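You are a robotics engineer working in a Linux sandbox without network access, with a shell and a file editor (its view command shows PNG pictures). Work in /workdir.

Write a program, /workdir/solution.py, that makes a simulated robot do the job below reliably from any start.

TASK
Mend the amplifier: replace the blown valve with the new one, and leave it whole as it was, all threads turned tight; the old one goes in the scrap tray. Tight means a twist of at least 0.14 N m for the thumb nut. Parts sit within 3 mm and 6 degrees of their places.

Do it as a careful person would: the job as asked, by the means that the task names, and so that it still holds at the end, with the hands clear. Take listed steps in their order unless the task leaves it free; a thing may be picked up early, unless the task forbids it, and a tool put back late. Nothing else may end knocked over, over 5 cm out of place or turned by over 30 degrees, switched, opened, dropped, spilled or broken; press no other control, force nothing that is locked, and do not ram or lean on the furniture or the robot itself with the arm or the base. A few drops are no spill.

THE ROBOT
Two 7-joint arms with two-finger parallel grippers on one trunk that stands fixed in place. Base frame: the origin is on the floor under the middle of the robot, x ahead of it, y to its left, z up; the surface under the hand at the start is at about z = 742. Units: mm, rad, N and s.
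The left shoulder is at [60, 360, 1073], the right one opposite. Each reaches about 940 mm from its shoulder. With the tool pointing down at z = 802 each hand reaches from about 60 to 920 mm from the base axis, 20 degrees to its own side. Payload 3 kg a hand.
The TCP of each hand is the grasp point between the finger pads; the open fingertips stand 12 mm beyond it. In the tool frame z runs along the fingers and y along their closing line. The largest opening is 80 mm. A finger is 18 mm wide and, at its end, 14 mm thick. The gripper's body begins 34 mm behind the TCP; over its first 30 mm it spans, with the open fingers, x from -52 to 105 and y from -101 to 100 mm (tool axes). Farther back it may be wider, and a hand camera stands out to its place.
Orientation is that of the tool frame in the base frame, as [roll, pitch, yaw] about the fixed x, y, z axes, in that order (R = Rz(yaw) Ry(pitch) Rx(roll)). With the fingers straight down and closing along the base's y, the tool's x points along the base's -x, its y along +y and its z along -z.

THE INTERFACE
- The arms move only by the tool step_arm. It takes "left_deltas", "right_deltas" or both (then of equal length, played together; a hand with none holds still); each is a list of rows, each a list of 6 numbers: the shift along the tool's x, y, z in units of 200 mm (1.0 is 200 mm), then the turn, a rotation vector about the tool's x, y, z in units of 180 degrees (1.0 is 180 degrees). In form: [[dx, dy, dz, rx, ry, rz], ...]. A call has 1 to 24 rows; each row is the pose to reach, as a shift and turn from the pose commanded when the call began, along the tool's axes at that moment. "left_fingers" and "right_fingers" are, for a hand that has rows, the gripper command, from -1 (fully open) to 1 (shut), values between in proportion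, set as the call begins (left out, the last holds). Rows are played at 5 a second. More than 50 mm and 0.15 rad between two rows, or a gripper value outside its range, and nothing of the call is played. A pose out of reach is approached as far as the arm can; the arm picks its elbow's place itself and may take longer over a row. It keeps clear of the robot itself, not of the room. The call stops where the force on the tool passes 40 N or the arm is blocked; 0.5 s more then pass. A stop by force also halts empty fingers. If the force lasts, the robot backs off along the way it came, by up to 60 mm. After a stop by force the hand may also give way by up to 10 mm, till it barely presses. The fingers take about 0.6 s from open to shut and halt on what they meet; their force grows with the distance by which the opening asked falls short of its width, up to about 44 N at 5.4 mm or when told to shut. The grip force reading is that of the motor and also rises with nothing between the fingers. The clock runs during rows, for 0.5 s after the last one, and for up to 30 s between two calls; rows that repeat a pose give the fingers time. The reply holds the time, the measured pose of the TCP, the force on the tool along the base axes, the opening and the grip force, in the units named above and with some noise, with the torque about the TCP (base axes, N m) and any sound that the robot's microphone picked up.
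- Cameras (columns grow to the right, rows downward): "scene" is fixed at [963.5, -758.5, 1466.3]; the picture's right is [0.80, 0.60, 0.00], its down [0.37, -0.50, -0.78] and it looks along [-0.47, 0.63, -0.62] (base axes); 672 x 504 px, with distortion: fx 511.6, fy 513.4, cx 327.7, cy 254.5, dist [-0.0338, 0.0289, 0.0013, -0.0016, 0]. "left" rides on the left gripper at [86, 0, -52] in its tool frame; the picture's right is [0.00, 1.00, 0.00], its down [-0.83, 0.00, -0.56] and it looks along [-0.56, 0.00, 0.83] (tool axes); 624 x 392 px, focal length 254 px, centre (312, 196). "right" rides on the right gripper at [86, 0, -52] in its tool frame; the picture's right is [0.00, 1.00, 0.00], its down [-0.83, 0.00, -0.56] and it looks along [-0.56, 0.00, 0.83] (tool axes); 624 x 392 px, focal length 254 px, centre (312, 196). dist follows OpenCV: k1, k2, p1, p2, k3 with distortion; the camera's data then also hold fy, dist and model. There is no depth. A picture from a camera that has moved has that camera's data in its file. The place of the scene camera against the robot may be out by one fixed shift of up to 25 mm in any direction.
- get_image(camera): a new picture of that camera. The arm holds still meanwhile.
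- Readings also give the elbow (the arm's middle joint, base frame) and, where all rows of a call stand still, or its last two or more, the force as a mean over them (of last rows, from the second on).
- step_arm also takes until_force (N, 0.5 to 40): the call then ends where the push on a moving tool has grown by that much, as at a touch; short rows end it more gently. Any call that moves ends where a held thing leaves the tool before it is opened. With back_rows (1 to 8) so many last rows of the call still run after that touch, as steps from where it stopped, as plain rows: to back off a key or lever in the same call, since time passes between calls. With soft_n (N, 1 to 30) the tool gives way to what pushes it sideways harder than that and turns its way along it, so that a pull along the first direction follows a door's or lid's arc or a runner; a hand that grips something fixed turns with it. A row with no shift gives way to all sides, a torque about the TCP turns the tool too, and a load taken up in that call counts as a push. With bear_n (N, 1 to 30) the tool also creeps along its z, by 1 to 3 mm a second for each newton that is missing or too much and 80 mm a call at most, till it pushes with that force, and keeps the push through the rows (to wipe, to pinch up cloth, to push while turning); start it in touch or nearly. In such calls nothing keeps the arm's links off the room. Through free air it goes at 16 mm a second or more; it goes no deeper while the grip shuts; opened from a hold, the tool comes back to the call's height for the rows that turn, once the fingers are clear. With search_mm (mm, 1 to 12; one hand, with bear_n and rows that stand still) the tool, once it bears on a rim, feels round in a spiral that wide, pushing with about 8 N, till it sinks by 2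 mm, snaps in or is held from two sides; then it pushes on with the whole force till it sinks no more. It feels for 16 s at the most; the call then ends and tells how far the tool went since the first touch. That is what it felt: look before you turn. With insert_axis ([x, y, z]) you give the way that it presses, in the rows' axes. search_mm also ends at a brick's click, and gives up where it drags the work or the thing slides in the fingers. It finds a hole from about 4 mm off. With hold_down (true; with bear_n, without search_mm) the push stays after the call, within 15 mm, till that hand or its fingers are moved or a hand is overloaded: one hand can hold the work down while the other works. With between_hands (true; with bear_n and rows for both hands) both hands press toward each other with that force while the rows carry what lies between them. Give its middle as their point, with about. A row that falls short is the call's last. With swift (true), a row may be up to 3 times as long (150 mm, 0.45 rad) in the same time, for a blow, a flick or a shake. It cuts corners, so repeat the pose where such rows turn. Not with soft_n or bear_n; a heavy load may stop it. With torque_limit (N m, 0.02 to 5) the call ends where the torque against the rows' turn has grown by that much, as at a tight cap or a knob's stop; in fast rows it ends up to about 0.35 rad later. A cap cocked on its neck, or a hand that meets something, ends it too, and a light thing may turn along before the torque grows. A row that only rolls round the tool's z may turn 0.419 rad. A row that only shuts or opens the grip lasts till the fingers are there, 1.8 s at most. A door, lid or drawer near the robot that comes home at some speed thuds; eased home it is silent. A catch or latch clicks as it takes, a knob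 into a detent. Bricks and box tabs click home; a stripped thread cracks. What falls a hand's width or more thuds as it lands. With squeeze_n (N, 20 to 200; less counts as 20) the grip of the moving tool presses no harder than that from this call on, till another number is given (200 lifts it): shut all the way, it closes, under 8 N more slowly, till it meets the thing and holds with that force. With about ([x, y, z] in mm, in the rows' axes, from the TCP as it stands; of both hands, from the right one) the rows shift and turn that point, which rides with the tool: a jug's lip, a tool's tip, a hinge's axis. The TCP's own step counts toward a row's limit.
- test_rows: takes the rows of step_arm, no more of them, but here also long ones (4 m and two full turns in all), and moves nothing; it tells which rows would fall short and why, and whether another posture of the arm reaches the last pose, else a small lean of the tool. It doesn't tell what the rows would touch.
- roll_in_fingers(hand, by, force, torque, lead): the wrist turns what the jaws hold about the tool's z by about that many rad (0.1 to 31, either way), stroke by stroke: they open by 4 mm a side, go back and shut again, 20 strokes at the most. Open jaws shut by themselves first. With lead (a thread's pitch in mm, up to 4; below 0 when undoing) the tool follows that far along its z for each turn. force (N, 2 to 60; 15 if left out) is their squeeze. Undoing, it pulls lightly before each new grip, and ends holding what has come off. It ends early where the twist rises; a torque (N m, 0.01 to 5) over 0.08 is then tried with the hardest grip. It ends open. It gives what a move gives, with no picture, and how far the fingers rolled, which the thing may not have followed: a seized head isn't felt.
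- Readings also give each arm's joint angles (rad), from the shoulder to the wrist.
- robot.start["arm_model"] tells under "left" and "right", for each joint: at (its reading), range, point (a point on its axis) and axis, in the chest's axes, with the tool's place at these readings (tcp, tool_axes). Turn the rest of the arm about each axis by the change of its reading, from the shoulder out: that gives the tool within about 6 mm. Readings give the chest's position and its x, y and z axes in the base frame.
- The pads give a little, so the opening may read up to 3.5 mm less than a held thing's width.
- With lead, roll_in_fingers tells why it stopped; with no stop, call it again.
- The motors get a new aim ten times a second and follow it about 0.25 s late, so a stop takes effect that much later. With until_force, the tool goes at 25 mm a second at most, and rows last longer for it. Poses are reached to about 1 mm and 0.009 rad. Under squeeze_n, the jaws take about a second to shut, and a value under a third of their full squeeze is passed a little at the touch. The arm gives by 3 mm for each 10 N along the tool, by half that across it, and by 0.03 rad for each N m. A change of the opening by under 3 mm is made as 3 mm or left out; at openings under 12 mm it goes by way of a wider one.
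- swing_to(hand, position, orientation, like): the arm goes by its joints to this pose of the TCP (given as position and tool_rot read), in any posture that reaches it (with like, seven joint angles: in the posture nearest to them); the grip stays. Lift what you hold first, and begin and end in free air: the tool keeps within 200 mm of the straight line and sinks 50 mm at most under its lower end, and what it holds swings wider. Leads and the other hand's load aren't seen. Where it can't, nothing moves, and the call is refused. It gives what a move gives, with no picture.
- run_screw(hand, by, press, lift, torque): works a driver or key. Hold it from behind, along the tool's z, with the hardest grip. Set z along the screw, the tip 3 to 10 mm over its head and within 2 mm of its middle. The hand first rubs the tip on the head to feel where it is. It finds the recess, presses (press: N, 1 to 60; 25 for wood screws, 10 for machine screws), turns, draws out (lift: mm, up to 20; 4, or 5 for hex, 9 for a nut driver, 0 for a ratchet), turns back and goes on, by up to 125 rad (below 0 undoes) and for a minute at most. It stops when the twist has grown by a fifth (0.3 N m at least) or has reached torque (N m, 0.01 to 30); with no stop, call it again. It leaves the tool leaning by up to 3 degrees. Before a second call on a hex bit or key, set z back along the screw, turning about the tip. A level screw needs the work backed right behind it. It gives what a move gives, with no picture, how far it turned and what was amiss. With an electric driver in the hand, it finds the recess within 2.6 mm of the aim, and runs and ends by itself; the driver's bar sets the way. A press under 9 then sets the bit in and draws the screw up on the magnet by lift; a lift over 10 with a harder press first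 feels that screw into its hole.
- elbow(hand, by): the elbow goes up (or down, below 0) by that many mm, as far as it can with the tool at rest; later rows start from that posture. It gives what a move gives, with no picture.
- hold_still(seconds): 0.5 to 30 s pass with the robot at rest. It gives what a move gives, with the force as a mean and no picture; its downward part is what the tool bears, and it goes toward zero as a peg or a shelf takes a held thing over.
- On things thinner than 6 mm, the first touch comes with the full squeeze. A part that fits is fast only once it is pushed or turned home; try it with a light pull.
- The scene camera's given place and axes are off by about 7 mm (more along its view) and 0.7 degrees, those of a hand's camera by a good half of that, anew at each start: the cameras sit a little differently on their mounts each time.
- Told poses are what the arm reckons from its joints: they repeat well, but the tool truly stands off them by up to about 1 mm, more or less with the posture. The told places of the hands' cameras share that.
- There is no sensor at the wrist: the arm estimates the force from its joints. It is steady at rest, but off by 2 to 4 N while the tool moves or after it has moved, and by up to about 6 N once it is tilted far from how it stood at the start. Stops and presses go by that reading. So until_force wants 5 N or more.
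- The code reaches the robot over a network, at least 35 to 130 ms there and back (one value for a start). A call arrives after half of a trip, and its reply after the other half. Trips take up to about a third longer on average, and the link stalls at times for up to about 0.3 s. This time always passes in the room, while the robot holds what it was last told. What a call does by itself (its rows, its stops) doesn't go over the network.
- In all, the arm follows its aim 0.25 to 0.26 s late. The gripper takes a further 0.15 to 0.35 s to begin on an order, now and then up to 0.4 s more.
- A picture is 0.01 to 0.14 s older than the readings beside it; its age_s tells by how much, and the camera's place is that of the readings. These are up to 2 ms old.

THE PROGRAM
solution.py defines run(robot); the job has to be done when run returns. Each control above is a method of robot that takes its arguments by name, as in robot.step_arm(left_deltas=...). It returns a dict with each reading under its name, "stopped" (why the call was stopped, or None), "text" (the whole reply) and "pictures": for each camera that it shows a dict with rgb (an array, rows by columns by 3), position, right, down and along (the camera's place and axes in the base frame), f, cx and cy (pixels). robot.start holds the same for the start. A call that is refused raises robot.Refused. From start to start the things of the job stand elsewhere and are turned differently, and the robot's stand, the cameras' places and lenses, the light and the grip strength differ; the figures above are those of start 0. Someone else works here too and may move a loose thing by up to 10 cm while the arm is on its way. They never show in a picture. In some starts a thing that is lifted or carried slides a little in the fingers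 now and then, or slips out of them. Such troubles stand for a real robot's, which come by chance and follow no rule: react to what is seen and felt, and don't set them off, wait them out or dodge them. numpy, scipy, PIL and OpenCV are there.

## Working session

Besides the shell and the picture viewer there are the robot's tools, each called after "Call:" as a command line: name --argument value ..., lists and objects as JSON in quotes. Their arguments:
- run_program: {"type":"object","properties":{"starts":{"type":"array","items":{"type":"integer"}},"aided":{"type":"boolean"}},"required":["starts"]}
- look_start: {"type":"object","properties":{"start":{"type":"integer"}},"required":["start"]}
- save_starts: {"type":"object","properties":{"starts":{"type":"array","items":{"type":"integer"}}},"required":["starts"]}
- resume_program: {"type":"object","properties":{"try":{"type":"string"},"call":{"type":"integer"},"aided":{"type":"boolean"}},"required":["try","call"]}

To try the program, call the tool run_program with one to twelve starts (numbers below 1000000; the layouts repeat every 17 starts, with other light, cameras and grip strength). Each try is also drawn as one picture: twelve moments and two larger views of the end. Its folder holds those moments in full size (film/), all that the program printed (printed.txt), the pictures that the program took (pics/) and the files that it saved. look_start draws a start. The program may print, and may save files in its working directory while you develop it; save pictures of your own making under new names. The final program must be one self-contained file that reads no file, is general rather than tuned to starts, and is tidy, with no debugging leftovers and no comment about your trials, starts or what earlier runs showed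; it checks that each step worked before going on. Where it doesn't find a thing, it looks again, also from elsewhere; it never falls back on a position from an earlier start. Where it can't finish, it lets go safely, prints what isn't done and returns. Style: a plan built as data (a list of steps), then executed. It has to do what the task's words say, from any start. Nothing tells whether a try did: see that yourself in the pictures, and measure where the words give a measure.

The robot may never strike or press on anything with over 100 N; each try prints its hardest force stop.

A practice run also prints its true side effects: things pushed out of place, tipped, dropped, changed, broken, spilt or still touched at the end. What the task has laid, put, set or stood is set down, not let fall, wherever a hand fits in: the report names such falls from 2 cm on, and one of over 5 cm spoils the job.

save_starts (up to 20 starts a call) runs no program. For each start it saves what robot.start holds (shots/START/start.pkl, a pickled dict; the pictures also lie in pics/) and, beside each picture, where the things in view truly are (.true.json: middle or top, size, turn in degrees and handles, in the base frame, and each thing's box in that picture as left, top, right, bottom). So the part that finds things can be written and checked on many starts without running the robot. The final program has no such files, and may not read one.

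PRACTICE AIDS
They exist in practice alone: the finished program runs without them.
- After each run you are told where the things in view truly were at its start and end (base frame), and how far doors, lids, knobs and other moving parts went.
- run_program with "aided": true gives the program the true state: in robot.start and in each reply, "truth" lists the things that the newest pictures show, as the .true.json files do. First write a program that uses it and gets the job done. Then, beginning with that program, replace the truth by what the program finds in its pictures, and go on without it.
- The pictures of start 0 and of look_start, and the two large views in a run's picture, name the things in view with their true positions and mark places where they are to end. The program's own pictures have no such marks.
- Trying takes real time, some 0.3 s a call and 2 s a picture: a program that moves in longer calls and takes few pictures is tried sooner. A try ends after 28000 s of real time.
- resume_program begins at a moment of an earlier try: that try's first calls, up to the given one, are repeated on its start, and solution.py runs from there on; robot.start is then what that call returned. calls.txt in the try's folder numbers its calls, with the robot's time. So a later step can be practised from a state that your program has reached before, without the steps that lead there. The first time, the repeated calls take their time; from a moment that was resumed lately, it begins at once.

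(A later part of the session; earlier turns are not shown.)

```bash
cd /workdir && cat src/d_grips.py src/e_work.py
```

```text
# ---------------------------------------------------------------------------------------------------- grips

GENTLE, FIRM, HARDEST = 25, 30, 200
LEANS = np.radians([-42, 30])  # how far the hand can lean either way with its fingertips on the bench
PITCH, THREAD, TIGHT = 1.0, 6.0, 0.15
STROKES = np.radians([(0, 75), (8, 60), (12, 50), (16, 45), (20, 40), (24, 35)])  # lean, half of the stroke


class Grip(namedtuple("Grip", "middle axis width")):
    """How a part lies in the fingers: its middle and the way to its top, in the tool frame."""

    def crosswise(self):
        return abs(self.axis[2]) < 0.7

    def end(self):
        """1 if the fingers are nearer to the part's top, -1 if to its foot."""
        return -np.sign(self.middle @ self.axis)

    def passable(self):
        """Whether the other end of a valve or of the cage stands out straight, for the other hand to take."""
        return abs(self.axis[2]) > 0.99 or (abs(self.axis[0]) > 0.99 and self.middle[0] < -15)

    def lean(self):
        """The lean of the hand at which the part is upright."""
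        return math.atan2(-self.axis[0], -self.axis[2])

    def place(self, point, axes):
        axis = axes @ self.axis
        if abs(axis[2]) < 0.7:
            return Place(point + axes @ self.middle, bearing(axis), LYING)
        return Place(point + axes @ self.middle, bearing(axes[:, 1]))


def rod_width(kind, along):
    return CAGE_WIDTH if kind is CAGE else 2 * (BASE_RADIUS if along < 0 else GLASS_RADIUS)


def end_grip(kind, end=1, crosswise=False):
    """The usual grip on the top (1) or the foot (-1) of a valve or of the cage."""
    if crosswise:
        return Grip(2 * Z - 19 * X, end * X, rod_width(kind, end))
    return Grip((37 if kind is CAGE else 27) * Z, -end * Z, rod_width(kind, end))


def nut_grip(lean):
    """The grip that has the grooves of the pads on the nut's axis, and the fingertips just above its foot."""
    axis = Z @ down(0.0, lean)
    return Grip(7 * Z - 2 * axis, axis, NUT_WIDTH)


def span(width):
    """The most that a part may measure between the fingers: a nut that is taken by its faces may lie askew."""
    return max(width, NUT_WIDTH)


def nut_holds(place, lean):
    """Ways to take a nut, as (point, axes, width, cost). A nut that has fallen over is righted by leaning the hand."""
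    leans = [lean, *LEANS, *np.radians([-60, -30, -15, 0, 15, 45, 60])]
    for more, lean, roll in itertools.product(np.radians(range(0, 360, 15)), leans, (0, -0.17, 0.17)):
        axes = down(place.yaw + more, lean) @ turn(X * roll)
        axis, point = place.axis() @ axes, place.point - 7 * axes[:, 2]
        if abs(axis[1]) > 0.2:
            yield point, axes, NUT_HEIGHT, 16 + 10 * abs(axis[1] * axis[0]) + 60 * abs(roll)
        else:
            upright = Grip(None, axis, NUT_WIDTH).lean()
            left_over = abs(upright - np.clip(upright, *LEANS))
            yield point + 2 * place.axis(), axes, NUT_WIDTH, 10 * left_over + 150 * abs(roll)


def rod_holds(kind, place):
    """Ways to take a valve or the cage, as (point, axes, width, cost): from the top if it stands, else crosswise."""
    axis = place.axis()
    if place.tilt == UPRIGHT:
        grip = end_grip(kind)
        for more, cost in ((-90, 0), (90, 20)) if kind is CAGE else ((more, 0) for more in range(0, 360, 15)):
            yield place.point + Z * grip.middle[2], down(place.yaw + math.radians(more)), grip.width, cost
        return
    options = ([-30], [1], [0]) if kind is CAGE else ([-28, -24, -19, -12, 8, 19, 24, 29], [1, -1], [0, -0.45, 0.45])
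    for along, facing, lean, roll in itertools.product(*options, np.radians(range(-24, 25, 6))):
        ahead = -np.sign(along) * facing * axis
        axes = turn(axis * roll) @ down(bearing(ahead), math.asin(ahead[2]) + lean)
        yield (place.point + axis * along - 2 * axes[:, 2], axes, rod_width(kind, along),
               abs(abs(along) - 19) / 10 + 5 * abs(lean) + 6 * abs(roll))


def fingertips(opening):
    """Points on the ends of the open fingers, in the tool frame."""
    return np.array([[x, side * (opening / 2 + y), z] for x in (-9, 0, 9) for y, z in ((1, 12), (7, 12), (14, 12))
                     for side in (1, -1)])


# Points on the outside of the gripper's body, of its camera and of the wrist, in the tool frame.
HAND = np.array([[x, y, z] for x, z in ((-27, -35), (0, -35), (27, -35), (-33, -95), (33, -95))
                 for y in np.linspace(-102, 102, 13)]
                + [[x, y, z] for x, z in ((-53, -44), (-53, -90), (75, -44), (106, -60)) for y in (-22, 0, 22)]
                + [radius * heading(k * math.pi / 6) + z * Z for radius, z in ((90, -125), (55, -200))
                   for k in range(12)])


def rest_pose(kind, grip, spot):
    """The pose, at the yaw of spot, in which the part or the fingertips touch the surface at spot."""
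    lying = kind is not NUT and grip.crosswise()
    axes = down(spot.yaw, np.clip(wrap(2 * grip.lean() - math.pi) / 2 if lying else grip.lean(), *LEANS))
    point = spot.point + Z * half_sizes(kind, LYING if lying else UPRIGHT)[2] - axes @ grip.middle
    return level(point, max(point[2], spot.point[2] - (fingertips(0) @ axes[2]).min())), axes


class Thread:
    """The strokes that turn the nut on one post. The hand leans where the post is too far away to stand over it."""

    def __init__(self, arm, top):
        self.arm, self.top, self.yaw = arm, top, arm.azimuth(top)
        for self.lean, self.half in STROKES:
            if all(arm.reaches(*self.pose(side * self.half, NUT_TOP + 20 - top[2])) for side in (1, -1)):
                return
        raise Trouble("a thumb nut is out of reach")

    def pose(self, angle, above=0.0):
        axes = down(self.yaw + angle, self.lean)
        return self.top + Z * (above - NUT_HEIGHT / 2) - axes @ nut_grip(self.lean).middle, axes

    def sweep(self, way, rise=0.0, **options):
        """Swing the hand to an end of the stroke; way is 1 for anticlockwise. Gives whether a twist stopped it."""
        start = wrap(self.arm.yaw() - self.yaw)
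        swing = way * self.half - start
        shares = np.linspace(0, 1, math.ceil(abs(swing) / (0.14 if self.lean or options else 0.33)) + 1)
        stopped = self.arm.play([self.pose(start + swing * t, rise * t) for t in shares], **options)
        self.top = self.top + Z * rise
        return stopped

    def shut(self, force):
        if not self.arm.shut(NUT_WIDTH, force):
            raise Trouble("the fingers missed the thumb nut")
        self.centre()

    def centre(self):
        """Follow the nut where it pulls the hand aside, so that the strokes do not shove the amplifier."""
        pulled, across = self.arm.measured()[0] - self.arm.point, self.arm.axes[:, 1]
        self.top = self.top + 0.4 * across * (pulled @ across)

    def stroke(self, way):
        """One stroke with the nut in the fingers, following the pitch. Gives its angle."""
        top = np.clip(self.top[2] + way * PITCH * self.half / math.pi, NUT_TOP, NUT_TOP + 2 * THREAD)
        self.sweep(way, top - self.top[2])
        self.centre()
        return 2 * self.half

    def go_back(self, way):
        """Let go of the nut and get ready for the next stroke."""
        self.arm.open(34)
        self.sweep(-way)

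    def is_free(self):
        """Pull lightly: a nut that is off its thread comes along."""
        arm, aim, before = self.arm, self.arm.point, self.arm.measured()[0][2]
        arm.play([(level(aim, before + 3.5), arm.axes)] * 2)
        free = arm.measured()[0][2] - before > 0.8
        if not free:
            arm.move(aim)
        return free
# ---------------------------------------------------------------------------------------------------- loose parts

class Part:
    """A loose thing. place is where its middle was last seen, left or lost; fitted, its blocks on the amplifier."""

    def __init__(self, kind, state=LOST, fitted=()):
        self.kind, self.state, self.fitted = kind, state, fitted
        self.place = None

    def block(self):
        half = half_sizes(self.kind, self.place.tilt)
        return Block(self.place(Z * half[2]), self.place.yaw, half[:2])


class Nut(Part):
    """The thumb nut of one post; turns is how far it is from tight."""

    def __init__(self, post):
        super().__init__(NUT, FITTED, [(post + Z * NUT_TOP, NUT.half[:2])])
        self.post, self.turns = post, 0.0


Hold = namedtuple("Hold", "cost arm point axes grip")


class Workplace:
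    """What is known of the bench, and the ways to find, take, hand over and put down any loose part on it."""

    def __init__(self, robot):
        self.left, self.right = Arm(robot, "left"), Arm(robot, "right")
        self.arm = None  # the arm that works at the amplifier
        self.bench = self.amp = None
        self.parts = []
        self.bad_holds, self.bad_spots = [], []

    def partner(self, arm):
        return self.right if arm is self.left else self.left

    def holder(self):
        return next((arm for arm in (self.left, self.right) if arm.held), None)

    def use(self, arm):
        """Make room for arm, and have it point down."""
        self.partner(arm).withdraw()
        if not arm.points_down():
            arm.move(*self.meeting_pose(arm, end_grip(NEW_VALVE)))
            arm.move(level(MEETING + Y * arm.side * 100, 1080), down(0.0))
        elif arm.elbow_aside() > 1.2:
            arm.withdraw()
        return arm

    # -- room

    def blocks(self):
        """All that is known to stand on the bench, the amplifier's chassis first."""
        fitted = [block for part in self.parts if part.state == FITTED for block in part.fitted]
        return self.amp.blocks(AMP_BLOCKS + fitted) + [part.block() for part in self.parts if part.state == RESTING]

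    def floor(self, points, margin=0.0):
        """The height of the bench, or of what is known to stand on it, at these points."""
        tops = [np.where(block.depth(points) > -margin, block.point[2], 0) for block in self.blocks()]
        return np.max(tops + [self.bench.height(points)], 0)

    def is_clear(self, points, margin):
        return np.all((points[..., 2] > self.floor(points, margin)) & self.bench.before_leaflets(points))

    def doubts(self, points, views):
        """How many of the points the views do not show to be in free air."""
        return np.sum(~self.bench.empty(points, views) & (self.floor(points) == self.bench.height(points)))

    # -- finding a part

    def arm_for(self, point):
        return min((self.left, self.right), key=lambda arm: norm(point - arm.shoulder) - 80 * (arm is self.arm))

    def view_of(self, point, aside, heights, arm=None):
        """A picture of point from the first of these heights at which the hand has room."""
        arm = self.use(arm or self.arm_for(point))
        axes = down(arm.azimuth(point) + aside)
        for z in (z for z in heights if z > point[2] + 60):
            stand = level(point + axes[:, 0] * (0.6 * (z + 52 - point[2]) - 86), z)
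            stand = arm.drawn_in(np.maximum(stand, [280, -800, 0]), axes)
            if self.is_clear(stand + np.r_[HAND, fingertips(40)] @ axes.T - 20 * Z, 20):
                break
        arm.travel(stand, axes)
        return arm.look()

    def sightings(self, view, kind):
        """Places in a view where such a part may be, with their scores."""
        view, cell, blocks = copy.deepcopy(view), 3.0, self.blocks()
        for look_alike in {"steel": blocks, "burnt": []}.get(kind.material, blocks[1:]):
            view.blank(kind.material, look_alike.corners(4))
        height = half_sizes(kind, kind.stances[0][0])[2]
        points = grid(level(view.point + view.axes[:, 2] * 250, MAT + height), 480, cell)
        seen = view.shows(kind.material, points) * self.bench.before_leaflets(points)
        seen *= (points[..., 0] > 270) & (np.abs(points[..., 1]) < 830)
        found = []
        for peak in peaks(seen.astype(np.float32), min(kind.room * 0.6, 40) / cell, 8):
            ray = np.array([view.slide(points[peak], z) for z in np.arange(NUT_TOP + height, TABLE, -2)])
            point = ray[np.argmax(ray[:, 2] <= self.floor(ray) + height)]
            found.append(fit_part([view], kind, point, self.floor(point)))
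        return [(place, score) for place, score in found if score > 0.45]

    def guesses(self, part, arm):
        """Where a lost part may be: round its last place, and then on any spot that was bare at first."""
        last = level((part.place or self.bench.mat).point, TABLE)
        views = [self.view_of(last, aside, [1080], arm) for aside in (0.0, -1.2, 1.2)]
        found = [(place, score + 0.25 * self.bench.was_bare(place))
                 for view in views for place, score in self.sightings(view, part.kind)]
        yield from (place for place, _ in sorted(found, key=lambda fit: -fit[1])[:6])
        further = np.array([[x, y, TABLE] for x in (430, 680) for y in range(-600, 601, 300)])
        for point in further[np.argsort(norm(further - last))]:
            found = self.sightings(self.view_of(point, 0.0, [1080], arm), part.kind)
            yield from (place for place, score in found if score > 0.6 and self.bench.was_bare(place))

    def examine(self, part, guess, raised, arm=None, kind=None):
        """Look at a place from three sides. If the part is there, note how it rests and give the views."""
        kind, floor = kind or part.kind, self.floor(guess.point)
        top = level(guess.point, floor + 2 * half_sizes(kind, guess.tilt)[2])
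        views = [self.view_of(top, aside, [880, 930, CLEAR, 1060], arm) for aside in (-1.2, 0.0, 1.2)]
        place, score = fit_loose(views, kind, top, floor, raised)
        if score < 0.7:
            return None
        if kind is CAGE and place.tilt == UPRIGHT:  # of its two like ends, keep to the one that was known
            place = Place(place.point, part.place.yaw + wrap(2 * (place.yaw - part.place.yaw)) / 2)
        elif kind not in (NUT, CAGE) and place.tilt == LYING:
            place = self.bench.lay(place)
        part.place = place
        return views

    def find(self, part, arm=None):
        """Find a part, where it was left or else anywhere on the bench. Gives close views of it."""
        left_there, part.state, tried = part.state == RESTING, LOST, []
        views = self.examine(part, part.place, [0], arm) if left_there else None
        guesses = self.guesses(part, arm)
        while not views:
            guess = next((guess for guess in guesses if all(guess.apart(point) > 15 for point in tried)), None)
            if guess is None:
                raise OutOfReach(f"I cannot find the {part.kind.name}")
            tried.append(guess.point)
            views = self.examine(part, guess, [0] if self.bench.was_bare(guess) else [0, 4, 8, 14, 22], arm)
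        return views

    # -- taking a part

    def rate(self, part, hold, views, suits):
        """The arms that can take a hold without meeting anything known, each with what speaks against it."""
        point, axes, width, cost = hold
        tips, place = fingertips(span(width) + 16) @ axes.T, part.place
        support = place.point[2] - half_sizes(part.kind, place.tilt)[2]
        lift = max(0.0, (np.maximum(self.floor(point + tips, 2), support) + 1.5 - (point + tips)[:, 2]).max())
        point = point + Z * lift
        outline = point + np.r_[tips, HAND @ axes.T]
        too_high = lift > min(place.point[2] - support + 1, 12)
        if too_high or not self.is_clear(np.r_[outline, outline - 25 * axes[:, 2]], 2):
            return
        grip = Grip((place.point - point) @ axes, place.axis() @ axes, width)
        cost += 0.3 * lift + self.doubts(point + tips - 5 * axes[:, 2], views)
        cost += 0.5 * self.doubts(outline[len(tips):], views + self.bench.views)
        cost += sum(8 * math.exp(-norm(point - bad.point) / 20 - norm(axes - bad.axes).max()) for bad in self.bad_holds)
        for arm in (self.left, self.right):
            yaw = bearing(axes[:, 1]) - math.pi / 2
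            if arm.reaches(point, axes) and arm.roll_room(point, yaw) > 0.1:
                strain = norm(point - arm.shoulder) / 400 + 0.3 * abs(wrap(yaw - arm.azimuth(point)))
                yield Hold(cost + strain + 8 * (not suits(arm, grip)), arm, point, axes, grip)

    def pick(self, part, holds, views, suits):
        """Take the part up by the hold that suits best and leaves the hand the most room."""
        rated = sorted((way for hold in holds for way in self.rate(part, hold, views, suits)), key=lambda way: way.cost)
        hold = next((hold for hold in rated[:40] if self.use(hold.arm).can_take(hold.point, hold.axes)), None)
        if hold is None:
            raise OutOfReach(f"the hand has no room beside the {part.kind.name}")
        self.bad_holds.append(hold)
        self.grasp(hold.arm, part, hold.point, hold.axes, hold.grip)
        self.bad_holds.pop()
        hold.arm.rise(hold.point[2] + 30, 6.0)

    def grasp(self, arm, part, point, axes, grip):
        """Come down on a part by feel, and shut the fingers on it."""
        arm.open(span(grip.width) + 16)
        near = point - 25 * axes[:, 2]
        arm.travel(arm.drawn_in(level(near, max(near[2] + 20, TALLEST + 20)), axes, 1.0), axes)
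        if not arm.feel(near - arm.point):
            arm.settle(near)
            arm.feel(25 * axes[:, 2])
        if norm(arm.measured()[0] - point) > 5:
            raise Trouble(f"the fingers met something on their way to the {part.kind.name}")
        arm.take(part, grip)

    def fetch(self, part, take_up, suits):
        """Get the part into a grip that suits. Where it lies badly for that, move it to a bare spot first."""
        for _ in range(8):
            if not self.holder():
                take_up()
            if suits(self.holder(), self.holder().grip):
                return
            self.put_aside()
        raise Trouble(f"I cannot get a good grip on the {part.kind.name}")

    # -- putting a part down

    def has_room(self, arm, spot, doubts):
        """Whether the hand and the part have room where the part rests on spot, but for so many doubtful points."""
        kind, grip = arm.held.kind, arm.grip
        point, axes = rest_pose(kind, grip, spot)
        place = grip.place(point, axes)
        x, y, z = half_sizes(kind, place.tilt)
        outline = np.r_[point + np.r_[fingertips(span(grip.width) + 16) - 5 * Z, HAND] @ axes.T,
                        place(list(itertools.product((-x - 8, x + 8), (-y - 8, 0, y + 8), [z / 2])))]
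        return (arm.roll_room(point, spot.yaw) > 0.25 and arm.reaches(point, axes) and self.is_clear(outline, 10)
                and self.doubts(outline, self.bench.views) <= doubts)

    def parking(self, arm, near):
        """A bare spot for what arm holds, near this place and away from the other parts; its yaw is the hand's."""
        kind, points = arm.held.kind, self.bench.points[::3, ::3]
        even, bare = (room[::3, ::3] - kind.room for room in self.bench.room())
        bare = np.min([bare] + [-block.depth(points) - kind.room for block in self.amp.blocks(AMP_BLOCKS)], 0)
        cost = near.apart(points) + 8 * np.maximum(15 - even, 0) + 4 * np.maximum(40 - bare, 0)
        slack = max(kind.room - CAGE.room, 0)  # a valve is slender, and has_room checks its very outline
        usable = (even >= -slack) & (bare >= 12 - slack) & arm.covers(points)
        usable &= (points[..., 0] > 300) & (points[..., 0] < LEAFLETS - 30)
        cost += 1000 * (kind in (NUT, CAGE)) * ~self.arm.covers(points)
        for spot in self.bad_spots:
            usable &= spot.apart(points) > 2 * kind.room
        for other in self.parts:
            if other.state == RESTING:
                gap, kinds = other.place.apart(points) - kind.room - other.kind.room, (kind, other.kind)
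                wanted = 230 if CAGE in kinds and NUT not in kinds else 50  # the cage stands in the hand's way
                usable &= gap > 20
                cost += 3 * np.maximum(wanted - gap, 0) + 10 * np.maximum(wanted / 2 - gap, 0)
        asides = [0, 30, 60, 90, 120, 150] if kind in (NUT, CAGE) else [90]  # a valve is left with both ends free
        points = points[usable][np.argsort(cost[usable])]
        for doubts, point, aside, side in itertools.product((0, 3, 10), points, asides, (-1, 1)):
            spot = Place(level(point, self.bench.height(point)), arm.azimuth(point) + side * math.radians(aside))
            if self.has_room(arm, spot, doubts):
                return spot
        raise Trouble(f"I see no bare spot for the {kind.name}")

    def set_down(self, arm, spot, high=CLEAR):
        point, axes = rest_pose(arm.held.kind, arm.grip, spot)
        arm.travel(point + Z * 32, axes, high)
        if arm.lower(point[2]) > 9:
            self.bad_spots.append(spot)
            raise Trouble(f"the {arm.held.kind.name} met something before it was down")
        arm.release(RESTING)
        arm.rise(point[2] + 60)

    def put_aside(self, high=CLEAR):
        """Put what is held on a bare spot nearby: the cage standing, a valve lying."""
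        arm = self.holder()
        if arm.held.kind is not NUT and arm.grip.crosswise() == (arm.held.kind is CAGE):
            arm = self.hand_over(not arm.grip.crosswise())
        self.set_down(self.use(arm), self.parking(arm, Place(arm.point)), high)

    # -- handing a part over

    def meeting_pose(self, arm, grip, roll=0.0, back=0.0):
        """The pose that has the part at the meeting place, its free end towards the other arm; or back mm short."""
        if grip.crosswise():
            axes = down(-arm.side * math.pi / 2)
        else:
            axes = np.array([-X, -Z * arm.side, -Y * arm.side]).T @ turn(Z * roll)
        return MEETING - axes @ (grip.middle + Z * back), axes

    def come_to_meeting(self, arm, grip, roll=0.0, back=0.0):
        point, axes = self.meeting_pose(arm, grip, roll, back)
        aside = level(MEETING + Y * arm.side * 220, max(point[2], 1060))
        straight = self.meeting_pose(arm, end_grip(NEW_VALVE))[1]
        if arm.points_down() and not (grip.crosswise() and norm((arm.point - point) * FLAT) < 10):
            arm.travel(aside, axes if grip.crosswise() else down(0.0))
            arm.move(aside, axes if grip.crosswise() else straight)
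        elif grip.crosswise() and not arm.points_down():
            for turned in (straight, down(0.0), axes):
                arm.move(aside, turned)
        if grip.crosswise():
            arm.move(level(point, aside[2]))
        arm.settle(point, axes, 40.0)

    def hand_over(self, crosswise=False, giver_roll=0.0, taker_roll=0.0):
        """The other hand takes the free end of the valve or of the cage. Gives that arm."""
        giver = self.holder()
        part, taker = giver.held, self.partner(giver)
        grip = end_grip(part.kind, -giver.grip.end(), crosswise)
        self.come_to_meeting(giver, giver.grip, giver_roll)
        taker.open(min(grip.width + 24, 62))
        self.come_to_meeting(taker, grip, taker_roll, 70.0)
        giver.rest()
        if taker.feel(70 * taker.axes[:, 2]):
            raise Trouble(f"the fingers met the {part.kind.name} on their way round it")
        taker.take(part, grip)
        giver.release(HELD, 18)
        giver.shift(-70 * giver.axes[:, 2], 20.0)
        return taker

    def bring_to(self, arm, crosswise):
        """Hand the valve over till arm has it this way. Both hands have room only if one of them holds it end on."""
        while not (arm.held and arm.grip.crosswise() == crosswise):
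            self.hand_over(crosswise and not arm.held and not self.holder().grip.crosswise())
```

```bash
cd /workdir && cat src/f_job.py
```

```text
# ---------------------------------------------------------------------------------------------------- the job

NEAR, FAR = 0, 1
ALL_TURNS = THREAD / PITCH * math.tau
NUT_TRIES = [(0, 0), (0, 0), (2, 0), (-2, 0), (0, 2), (0, -2)]
SOCKET_TRIES = [(0, 0), (2.5, 0), (-2.5, 0), (0, 2), (0, -2), (5, 0), (-5, 0)]
CAGE_TRIES = sorted(itertools.product((0, 1.5, -1.5, 3, -3), (0, 1.5, -1.5), (0, 0.02, -0.02)),
                    key=lambda shift: math.hypot(shift[0], abs(shift[1]) + POST * abs(shift[2])))[:21]


class Job(Workplace):
    """The steps of the repair. Each of them can be taken again after a trouble."""

    def __init__(self, robot):
        super().__init__(robot)
        self.cage, self.tray = Part(CAGE, FITTED, CAGE_BLOCKS), Part(TRAY)
        self.old, self.new = Part(OLD_VALVE, FITTED, VALVE_BLOCKS), Part(NEW_VALVE, LOST, VALVE_BLOCKS)
        self.nuts = self.landmarks = None
        self.cage_home = None  # the hand's first pose on the cage, in the amplifier's frame
        self.key_error = 0.0

    # -- the bench and the amplifier

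    def survey(self):
        views = []
        for arm, spots in ((self.right, [(400, -400), (400, -600)]), (self.left, [(380, 470), (450, 100), (640, 130)])):
            for x, y in spots:
                arm.move(np.array([x, y, 1100.0]), down(0.0), 45.0)
                view = arm.look()
                arm.gain = arm.gain * view.balance()
                views.append(View(view.data, arm.fix, arm.gain))
        self.amp = find_amp(views[-1]) or self.search_amp(self.left)
        self.bench = Bench(views, self.amp.blocks(AMP_BLOCKS)[0])
        ends = [self.amp(X * side * POST) for side in (1, -1)]
        self.arm = min((self.left, self.right), key=lambda arm: max(norm((end - arm.shoulder) * FLAT) for end in ends))
        posts = sorted((X * POST, -X * POST), key=lambda post: norm(self.amp(post) - self.arm.shoulder))
        self.nuts = [Nut(post) for post in posts]
        self.parts = [self.cage, self.tray, self.old, self.new, *self.nuts]
        for part in (self.tray, self.new):
            found = [(place, score) for view in views[:2] for place, score in self.sightings(view, part.kind)
                     if score > 0.6 and self.bench.mat.depth(place.point) > -30]
            if found:
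                part.state, part.place = RESTING, best(found)[0]

    def search_amp(self, arm):
        for x, y in ((670, 100), (640, 280), (640, -80), (500, 100)):
            arm.travel(np.array([x, y * arm.side, 1060.0]), down(0.0))
            amp = find_amp(arm.look())
            if amp:
                return amp
        raise Trouble("I cannot find the amplifier")

    def look_at_amp(self):
        """A picture from above the socket with the camera at the front."""
        arm, axes = self.use(self.arm), down(self.amp.yaw + math.pi / 2)
        arm.travel(arm.drawn_in(self.amp(Z * CLEAR), axes), axes)
        return arm.look()

    def measure_amp(self):
        """Measure the amplifier's place and that of the hand's camera together."""
        arm = self.arm
        arm.open(80)
        first = self.look_at_amp()
        self.amp = find_amp(first) or self.search_amp(arm)
        sightings = []
        for aside in (0.0, -0.7, 0.7):
            axes = down(self.amp.yaw + math.pi / 2 + aside)
            arm.move(arm.drawn_in(self.amp(Z * 940) + axes[:, 0] * 35, axes), axes)
            view = arm.look()
            sightings.append((view.data, amp_sightings(view, self.amp)))
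        if sum(len(pairs) for _, pairs in sightings) < 22:
            raise Trouble("I cannot make out the cage")
        self.amp, fix, misfit = fit_amp(sightings, self.amp, arm.fix)
        if misfit > 1.5:
            raise Trouble("the pictures of the amplifier do not agree")
        arm.fix = fix
        self.landmarks = Landmarks(self.look_at_amp(), self.amp)
        before = self.landmarks.follow(View(first.data, fix, arm.gain), self.amp)
        if before is None or norm(before.point - self.amp.point) > 2.5:
            raise Trouble("the amplifier moved while I measured it")

    def track_amp(self):
        """Find out where the amplifier stands now: it creeps while it is worked on, and somebody may move it."""
        for _ in range(4):
            view = self.look_at_amp()
            amp = self.landmarks.follow(view, self.amp)
            near = amp is not None and norm(amp.point - self.amp.point) < 4
            self.amp = amp or find_amp(view) or self.search_amp(self.arm)
            if near:
                return view
        raise Trouble("I have lost sight of the amplifier")

    # -- the thumb nuts

    def thread(self, nut):
        """The thread of the nut's post, with the nut at the height that its turns so far give it."""
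        return Thread(self.arm, self.amp(nut.post + Z * (NUT_TOP + THREAD * min(nut.turns / ALL_TURNS, 1))))

    def gate(self, nut):
        """The point before its post by which a nut comes and goes, so that it is not carried over the amplifier."""
        return self.amp(nut.post + [0, -100, NUT_CLEAR])

    def nut_on_post(self, nut):
        """Track the amplifier. Gives the top of the nut if it shows upright on its post."""
        view = self.track_amp()
        top, score = fit_nut(view, self.thread(nut).top, 12)
        return top if score > 0.85 and top.tilt == UPRIGHT else None

    def reach_nut(self, nut, way):
        """Bring the open fingers round the nut on its post, ready for a stroke."""
        arm = self.arm
        arm.open(34)
        seen, thread = self.nut_on_post(nut), self.thread(nut)
        arm.travel(*thread.pose(-way * thread.half, 25))
        arm.settle(arm.point)
        if arm.feel(-Z * 25):
            raise Trouble("the fingers met something beside the thumb nut")
        if not seen and not arm.shut(NUT_WIDTH, GENTLE):
            nut.state, nut.place, nut.turns = LOST, Place(thread.top), ALL_TURNS
            raise Trouble("the thumb nut is not on its post")
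        return thread

    def unscrew_nut(self, index):
        nut = self.nuts[index]
        if nut.state != FITTED:
            return
        thread = self.reach_nut(nut, 1)
        while nut.turns < 2 * ALL_TURNS:
            thread.shut(HARDEST if nut.turns < math.pi else GENTLE)
            nut.turns += thread.stroke(1)
            if nut.turns > 0.65 * ALL_TURNS and thread.is_free():
                self.arm.hold(nut, nut_grip(thread.lean))
                nut.turns = ALL_TURNS
                return
            thread.go_back(1)
        raise Trouble("the thumb nut does not come off")

    def suits_nut(self, nut):
        wanted = nut_grip(self.thread(nut).lean)
        return lambda arm, grip: arm is self.arm and norm(grip.axis - wanted.axis) < 0.01

    def take_nut(self, nut):
        """Take up a loose nut, from the bench or, if it has fallen back there, from its post."""
        top = self.nut_on_post(nut) if nut.state == LOST else None
        if top:
            thread = self.thread(nut)
            thread.top = thread.top if top.apart(thread.top) < 5 else top.point
            self.grasp(self.arm, nut, *thread.pose(0.0), nut_grip(thread.lean))
            self.arm.shift(Z * 4)
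            return
        views = self.find(nut)
        self.pick(nut, nut_holds(nut.place, self.thread(nut).lean), views, self.suits_nut(nut))

    def at_post(self, nut):
        return self.arm.held is nut and Place(self.amp(nut.post)).apart(self.arm.point) < 20

    def park_nut(self, index):
        nut = self.nuts[index]
        if nut.state == RESTING:
            return
        if not self.holder():
            self.take_nut(nut)
        if self.at_post(nut):
            self.arm.shift(Z * 5)
            self.arm.move(self.gate(nut), pace=25.0)
        self.put_aside(NUT_CLEAR)

    def park_nut_if_in_reach(self, index):
        try:
            self.park_nut(index)
        except OutOfReach as trouble:
            print(f"The fallen thumb nut has to wait till the amplifier is open: {trouble}.")

    def start_nut(self, index):
        """Set the nut on its post and turn it till a light pull no longer lifts it."""
        arm, nut = self.arm, self.nuts[index]
        self.track_amp()
        self.fetch(nut, lambda: self.take_nut(nut), self.suits_nut(nut))
        for x, y in NUT_TRIES:
            thread = self.thread(nut)
            thread.top = thread.top + [x, y, 0]
            point, axes = thread.pose(thread.half, 8)
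            arm.travel(level(point, NUT_CLEAR) if self.at_post(nut) else self.gate(nut), axes, NUT_CLEAR)
            arm.settle(point, pace=20.0)
            above = arm.lower(point[2] - 8)
            if abs(above) < 5:
                thread.top = thread.top + Z * (above - 1.2)
                turned = thread.stroke(-1)
                if not thread.is_free():
                    nut.turns = ALL_TURNS - turned
                    arm.release(FITTED, 12)
                    arm.rise(arm.point[2] + 25)
                    return
            arm.rise(NUT_CLEAR)
        self.park_nut(index)
        raise Trouble("the thumb nut does not take the thread")

    def tighten_nut(self, index):
        """Run the nut down. It is tight when it has stood the twist three times running, with the hardest grip."""
        nut, firm = self.nuts[index], 0
        if nut.state != FITTED:
            self.start_nut(index)
        thread = self.reach_nut(nut, -1)
        while nut.turns > 2 * thread.half:
            thread.shut(GENTLE)
            nut.turns -= thread.stroke(-1)
            thread.go_back(-1)
        for _ in range(15):
            thread.shut(HARDEST)
            firm = firm + 1 if thread.sweep(-1, torque_limit=TIGHT) else 0
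            thread.stroke(-1)
            thread.go_back(-1)
            if firm == 3:
                nut.turns = 0.0
                self.arm.rise(self.arm.point[2] + 25)
                return
        raise Trouble("the thumb nut does not get tight")

    # -- the cage

    def cage_in_hand(self):
        view, (point, _) = self.arm.look(), self.arm.measured()
        return fit_held_cage(view, Place(point + Z * (CAGE_HEIGHT / 2 - end_grip(CAGE).middle[2]), self.arm.yaw()))

    def suits_cage(self, arm, grip):
        return arm is self.arm and not grip.crosswise() and arm.points_down()

    def along_strap(self):
        """The better of the two yaws of the hand that have its camera over the cage's strap."""
        return max((self.amp.yaw, self.amp.yaw + math.pi), key=lambda yaw: self.arm.roll_room(self.amp.point, yaw))

    def stands_on_amp(self):
        view = self.track_amp()
        return self.cage.state == FITTED or find_dots(view, Place(self.amp(Z * CAGE_TOP), self.amp.yaw), 16)[1] > 0.6

    def take_cage(self):
        arm, grip = self.arm, end_grip(CAGE)
        if self.cage.state == RESTING or not self.stands_on_amp():
            views = self.find(self.cage)
            self.pick(self.cage, rod_holds(CAGE, self.cage.place), views, self.suits_cage)
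            return
        point, yaw = self.amp(Z * (CAGE_TOP - CAGE_HEIGHT / 2 + grip.middle[2])), self.along_strap()
        self.grasp(arm, self.cage, point, down(yaw), grip)
        if self.cage_home is None:
            above, _ = self.cage_in_hand()
            self.cage_home = Place(self.amp.local(arm.measured()[0] + Z * above), yaw - self.amp.yaw)
        arm.rise(point[2] + 15, 4.0)
        arm.rise(CLEAR)

    def park_cage(self):
        if not self.holder():
            self.take_cage()
        self.put_aside()

    def refit_cage(self):
        """Bring the cage back to the very pose that it was taken from, allowing for how it now lies in the fingers."""
        arm = self.arm
        self.track_amp()
        self.fetch(self.cage, self.take_cage, self.suits_cage)
        home = Place(self.amp(self.cage_home.point), self.amp.yaw + self.cage_home.yaw)
        arm.travel(arm.drawn_in(level(home.point, CLEAR), down(home.yaw)), down(home.yaw))
        slid, turned = self.cage_in_hand()
        arm.settle(arm.drawn_in(home(Z * (90 - slid)), arm.axes, 1.0), down(home.yaw - turned), 10.0)
        for up in (60, 18):
            if arm.feel(arm.drawn_in(home(Z * (up - slid)), arm.axes, 1.0) - arm.point):
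                raise Trouble("the cage caught on the valve")
        for along, across, more in CAGE_TRIES:
            arm.settle(home([along, across, 16 - slid]), down(home.yaw - turned + more), 8.0)
            arm.lower(home.point[2] - slid)
            slid, turned = self.cage_in_hand()
            if arm.measured()[0][2] + slid < home.point[2] + 2.5:
                arm.release(FITTED, 20)
                arm.rise(arm.point[2] + 40)
                return
            arm.shift(Z * 6)
        raise Trouble("the cage's strap does not go over the posts")

    # -- the valves

    def take_valve(self, valve, suits):
        """Pull a valve from the socket, or take it up from wherever it stands or lies."""
        arm, grip, views = self.arm, end_grip(valve.kind), None
        if valve.state == FITTED:
            self.track_amp()
            point = self.amp(Z * (SEATED + VALVE_LENGTH / 2 + grip.middle[2]))
            self.grasp(arm, valve, point, down(self.amp.yaw + math.pi / 2), grip)
            arm.rise(point[2] + 30, 3.0)
            arm.move(self.amp([0, -95, point[2] + 60]), pace=25.0)
            return
        if valve.state == LOST and valve.place and self.amp.apart(valve.place.point) < 40:
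            views = self.examine(valve, self.amp, [1.5, 7, 13], arm, valve.kind._replace(stances=[(UPRIGHT, 0)]))
        views = views or self.find(valve)
        self.pick(valve, rod_holds(valve.kind, valve.place), views, suits)

    def find_tray(self, arm=None):
        views = self.find(self.tray, arm)
        self.tray.state = RESTING
        return views

    def is_scrapped(self):
        """Look whether the blown valve, which no hand holds, lies in the scrap tray."""
        self.old.state = LOST
        views, tray = self.find_tray(), self.tray.place
        if np.median([view.shows("on_red", grid(tray.point, (52, 34), 3.0, tray.yaw)).mean() for view in views]) > 0.12:
            self.old.state, self.old.place = RESTING, Place(tray.point + 7 * Z, tray.yaw, LYING)
        return self.old.state == RESTING

    def scrap_valve(self):
        def suits(_, grip):
            return grip.passable()

        if self.old.state in (RESTING, LOST) and self.is_scrapped():
            return
        self.fetch(self.old, lambda: self.take_valve(self.old, suits), suits)
        arm = self.right
        self.bring_to(arm, crosswise=True)
        self.find_tray(arm)
        tray = self.tray.place
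        floor = level(tray.point, self.bench.height(grid(tray.point, 30, 30, tray.yaw)).max() + 3)

        def room(spot):
            point, axes = rest_pose(OLD_VALVE, arm.grip, spot)
            return min(arm.roll_room(point, spot.yaw), 0.5) + 0.3 * self.is_clear(point + HAND @ axes.T, 10)

        self.set_down(arm, max((Place(floor, tray.yaw + more) for more in (0, math.pi)), key=room))
        if not self.is_scrapped():
            raise Trouble("the blown valve does not lie in the scrap tray")

    def stripe_in(self, view):
        """The stripe of the valve in the amplifier's hand, with its roll from the camera's side; or None."""
        point, axes = self.arm.measured()
        stripe = Stripe(view, point + axes[:, 2] * (self.arm.grip.middle[2] + VALVE_LENGTH / 2), -axes[:, 2])
        stripe.roll = bearing(stripe.direction @ axes)
        return stripe if stripe.score > 0.45 else None

    def find_stripe(self):
        """Look for the stripe with the holding hand's camera, and else with the other's while the valve is rolled."""
        arm, other = self.arm, self.partner(self.arm)
        stripe = self.stripe_in(arm.look())
        if stripe:
            return stripe
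        self.come_to_meeting(arm, arm.grip)
        other.open(80)
        self.come_to_meeting(other, end_grip(NEW_VALVE, -1), back=70.0)
        other.shift(60 * other.axes[:, 2], 20.0)
        for roll in (2.1, -2.1, 1.05, -1.05, 0.0):
            arm.move(*self.meeting_pose(arm, arm.grip, roll))
            arm.rest()
            stripe = self.stripe_in(other.look())
            if stripe:
                other.shift(-60 * other.axes[:, 2], 20.0)
                return stripe
        raise Trouble("I cannot find the stripe on the new valve")

    def key_valve(self):
        """Take the valve afresh, with the other hand's help, till it sits right and its stripe faces the camera."""
        arm = self.arm
        for _ in range(3):
            stripe = self.find_stripe()
            if abs(stripe.along) > 5:
                arm.grip = arm.grip._replace(middle=arm.grip.middle - Z * stripe.along)
            if abs(stripe.roll) < 0.45 and abs(arm.grip.middle[2] - end_grip(NEW_VALVE).middle[2]) < 5:
                return
            self.hand_over(giver_roll=-stripe.roll / 2)
            self.hand_over(taker_roll=stripe.roll / 2)
        raise Trouble("I cannot turn the new valve to its key")

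    def plug_valve(self):
        arm = self.arm
        stripe = self.stripe_in(self.track_amp())
        if stripe is None:
            raise Trouble("I cannot find the stripe on the new valve")
        axes = down(self.amp.yaw + math.pi / 2 + stripe.roll - self.key_error)
        point = self.amp(Z * (SEATED + VALVE_LENGTH / 2 + arm.grip.middle[2])) - axes @ (stripe.offset @ arm.axes)
        inward = -heading(arm.azimuth(point))
        for x, y in SOCKET_TRIES:
            arm.settle(point + axes @ [x, y, 0] + Z * 24, axes)
            arm.feel(-Z * 30, [7.0])
            arm.feel(inward * 3 - Z * 30, [22.0])
            if arm.heard("snap"):
                arm.settle(level(point, arm.measured()[0][2]))
                arm.release(FITTED)
                return
            arm.shift(Z * 12)
        raise Trouble("the new valve does not go into the socket")

    def straighten_valve(self):
        """The socket lets the valve lean. Nudge it upright from four sides, without a grip that could drag it along."""
        arm, grip = self.arm, end_grip(NEW_VALVE)
        point = self.amp(Z * (SEATED + VALVE_LENGTH / 2 + grip.middle[2]))
        arm.open(grip.width + 16)
        for yaw in (self.along_strap(), self.amp.yaw + math.pi / 2):
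            arm.settle(point, down(yaw))
            arm.open(grip.width + 1.5)
            arm.open(grip.width + 16)
        arm.rise(point[2] + 40)

    def fit_valve(self):
        def suits(arm, grip):
            return grip.passable() and (arm is self.arm) == (grip.end() > 0)

        self.fetch(self.new, lambda: self.take_valve(self.new, suits), suits)
        self.bring_to(self.arm, crosswise=False)
        self.key_valve()
        self.plug_valve()
        self.straighten_valve()
        stripe = Stripe(self.arm.look(), self.amp(Z * SEATED), Z)
        off_key = wrap(bearing(stripe.direction) - self.amp.yaw + math.pi / 2)
        if stripe.score > 0.45 and (abs(off_key) > 0.08 or stripe.along > 6):
            self.key_error += np.clip(off_key / 2, -0.07, 0.07)
            raise Trouble("the new valve does not sit true in the socket")

    # -- getting clear

    def back_off(self):
        for arm in sorted((self.left, self.right), key=lambda arm: bool(arm.held)):
            arm.back_off()

    def clear_hands(self):
        if self.holder():
            self.put_aside()
        for arm in (self.left, self.right):
            arm.withdraw()


Step = namedtuple("Step", "name action arguments", defaults=[()])
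PLAN = [
    Step("look over the bench", Job.survey),
    Step("measure the amplifier", Job.measure_amp),
    Step("unscrew the far thumb nut", Job.unscrew_nut, [FAR]),
    Step("put the far thumb nut aside", Job.park_nut_if_in_reach, [FAR]),
    Step("unscrew the near thumb nut", Job.unscrew_nut, [NEAR]),
    Step("put the near thumb nut aside", Job.park_nut_if_in_reach, [NEAR]),
    Step("put the cage aside", Job.park_cage),
    Step("lay the blown valve in the scrap tray", Job.scrap_valve),
    Step("gather the far thumb nut, if it fell", Job.park_nut, [FAR]),
    Step("gather the near thumb nut, if it fell", Job.park_nut, [NEAR]),
    Step("fit the new valve", Job.fit_valve),
    Step("put the cage back", Job.refit_cage),
    Step("start the near thumb nut", Job.start_nut, [NEAR]),
    Step("screw the near thumb nut tight", Job.tighten_nut, [NEAR]),
    Step("start the far thumb nut", Job.start_nut, [FAR]),
    Step("screw the far thumb nut tight", Job.tighten_nut, [FAR]),
    Step("take the hands clear", Job.clear_hands),
]
ATTEMPTS = 6


def carry_out(step, job, refused):
    """Take a step, and after a trouble take it again. Gives whether it worked."""
    for attempt in range(ATTEMPTS):
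        try:
            if attempt:
                job.back_off()
            step.action(job, *step.arguments)
            return True
        except (Trouble, refused, ValueError, cv2.error) as trouble:
            print(f"Trouble while I tried to {step.name}: {trouble}.")
    return False


def run(robot):
    job = Job(robot)
    for done, step in enumerate(PLAN):
        if not carry_out(step, job, robot.Refused):
            for last in (Step("get clear", Job.back_off), Step("let go", Job.clear_hands)):
                carry_out(last, job, robot.Refused)
            print("Stopped. Not done: " + "; ".join(left.name for left in PLAN[done:]) + ".")
            return
    print("The amplifier is mended.")
```

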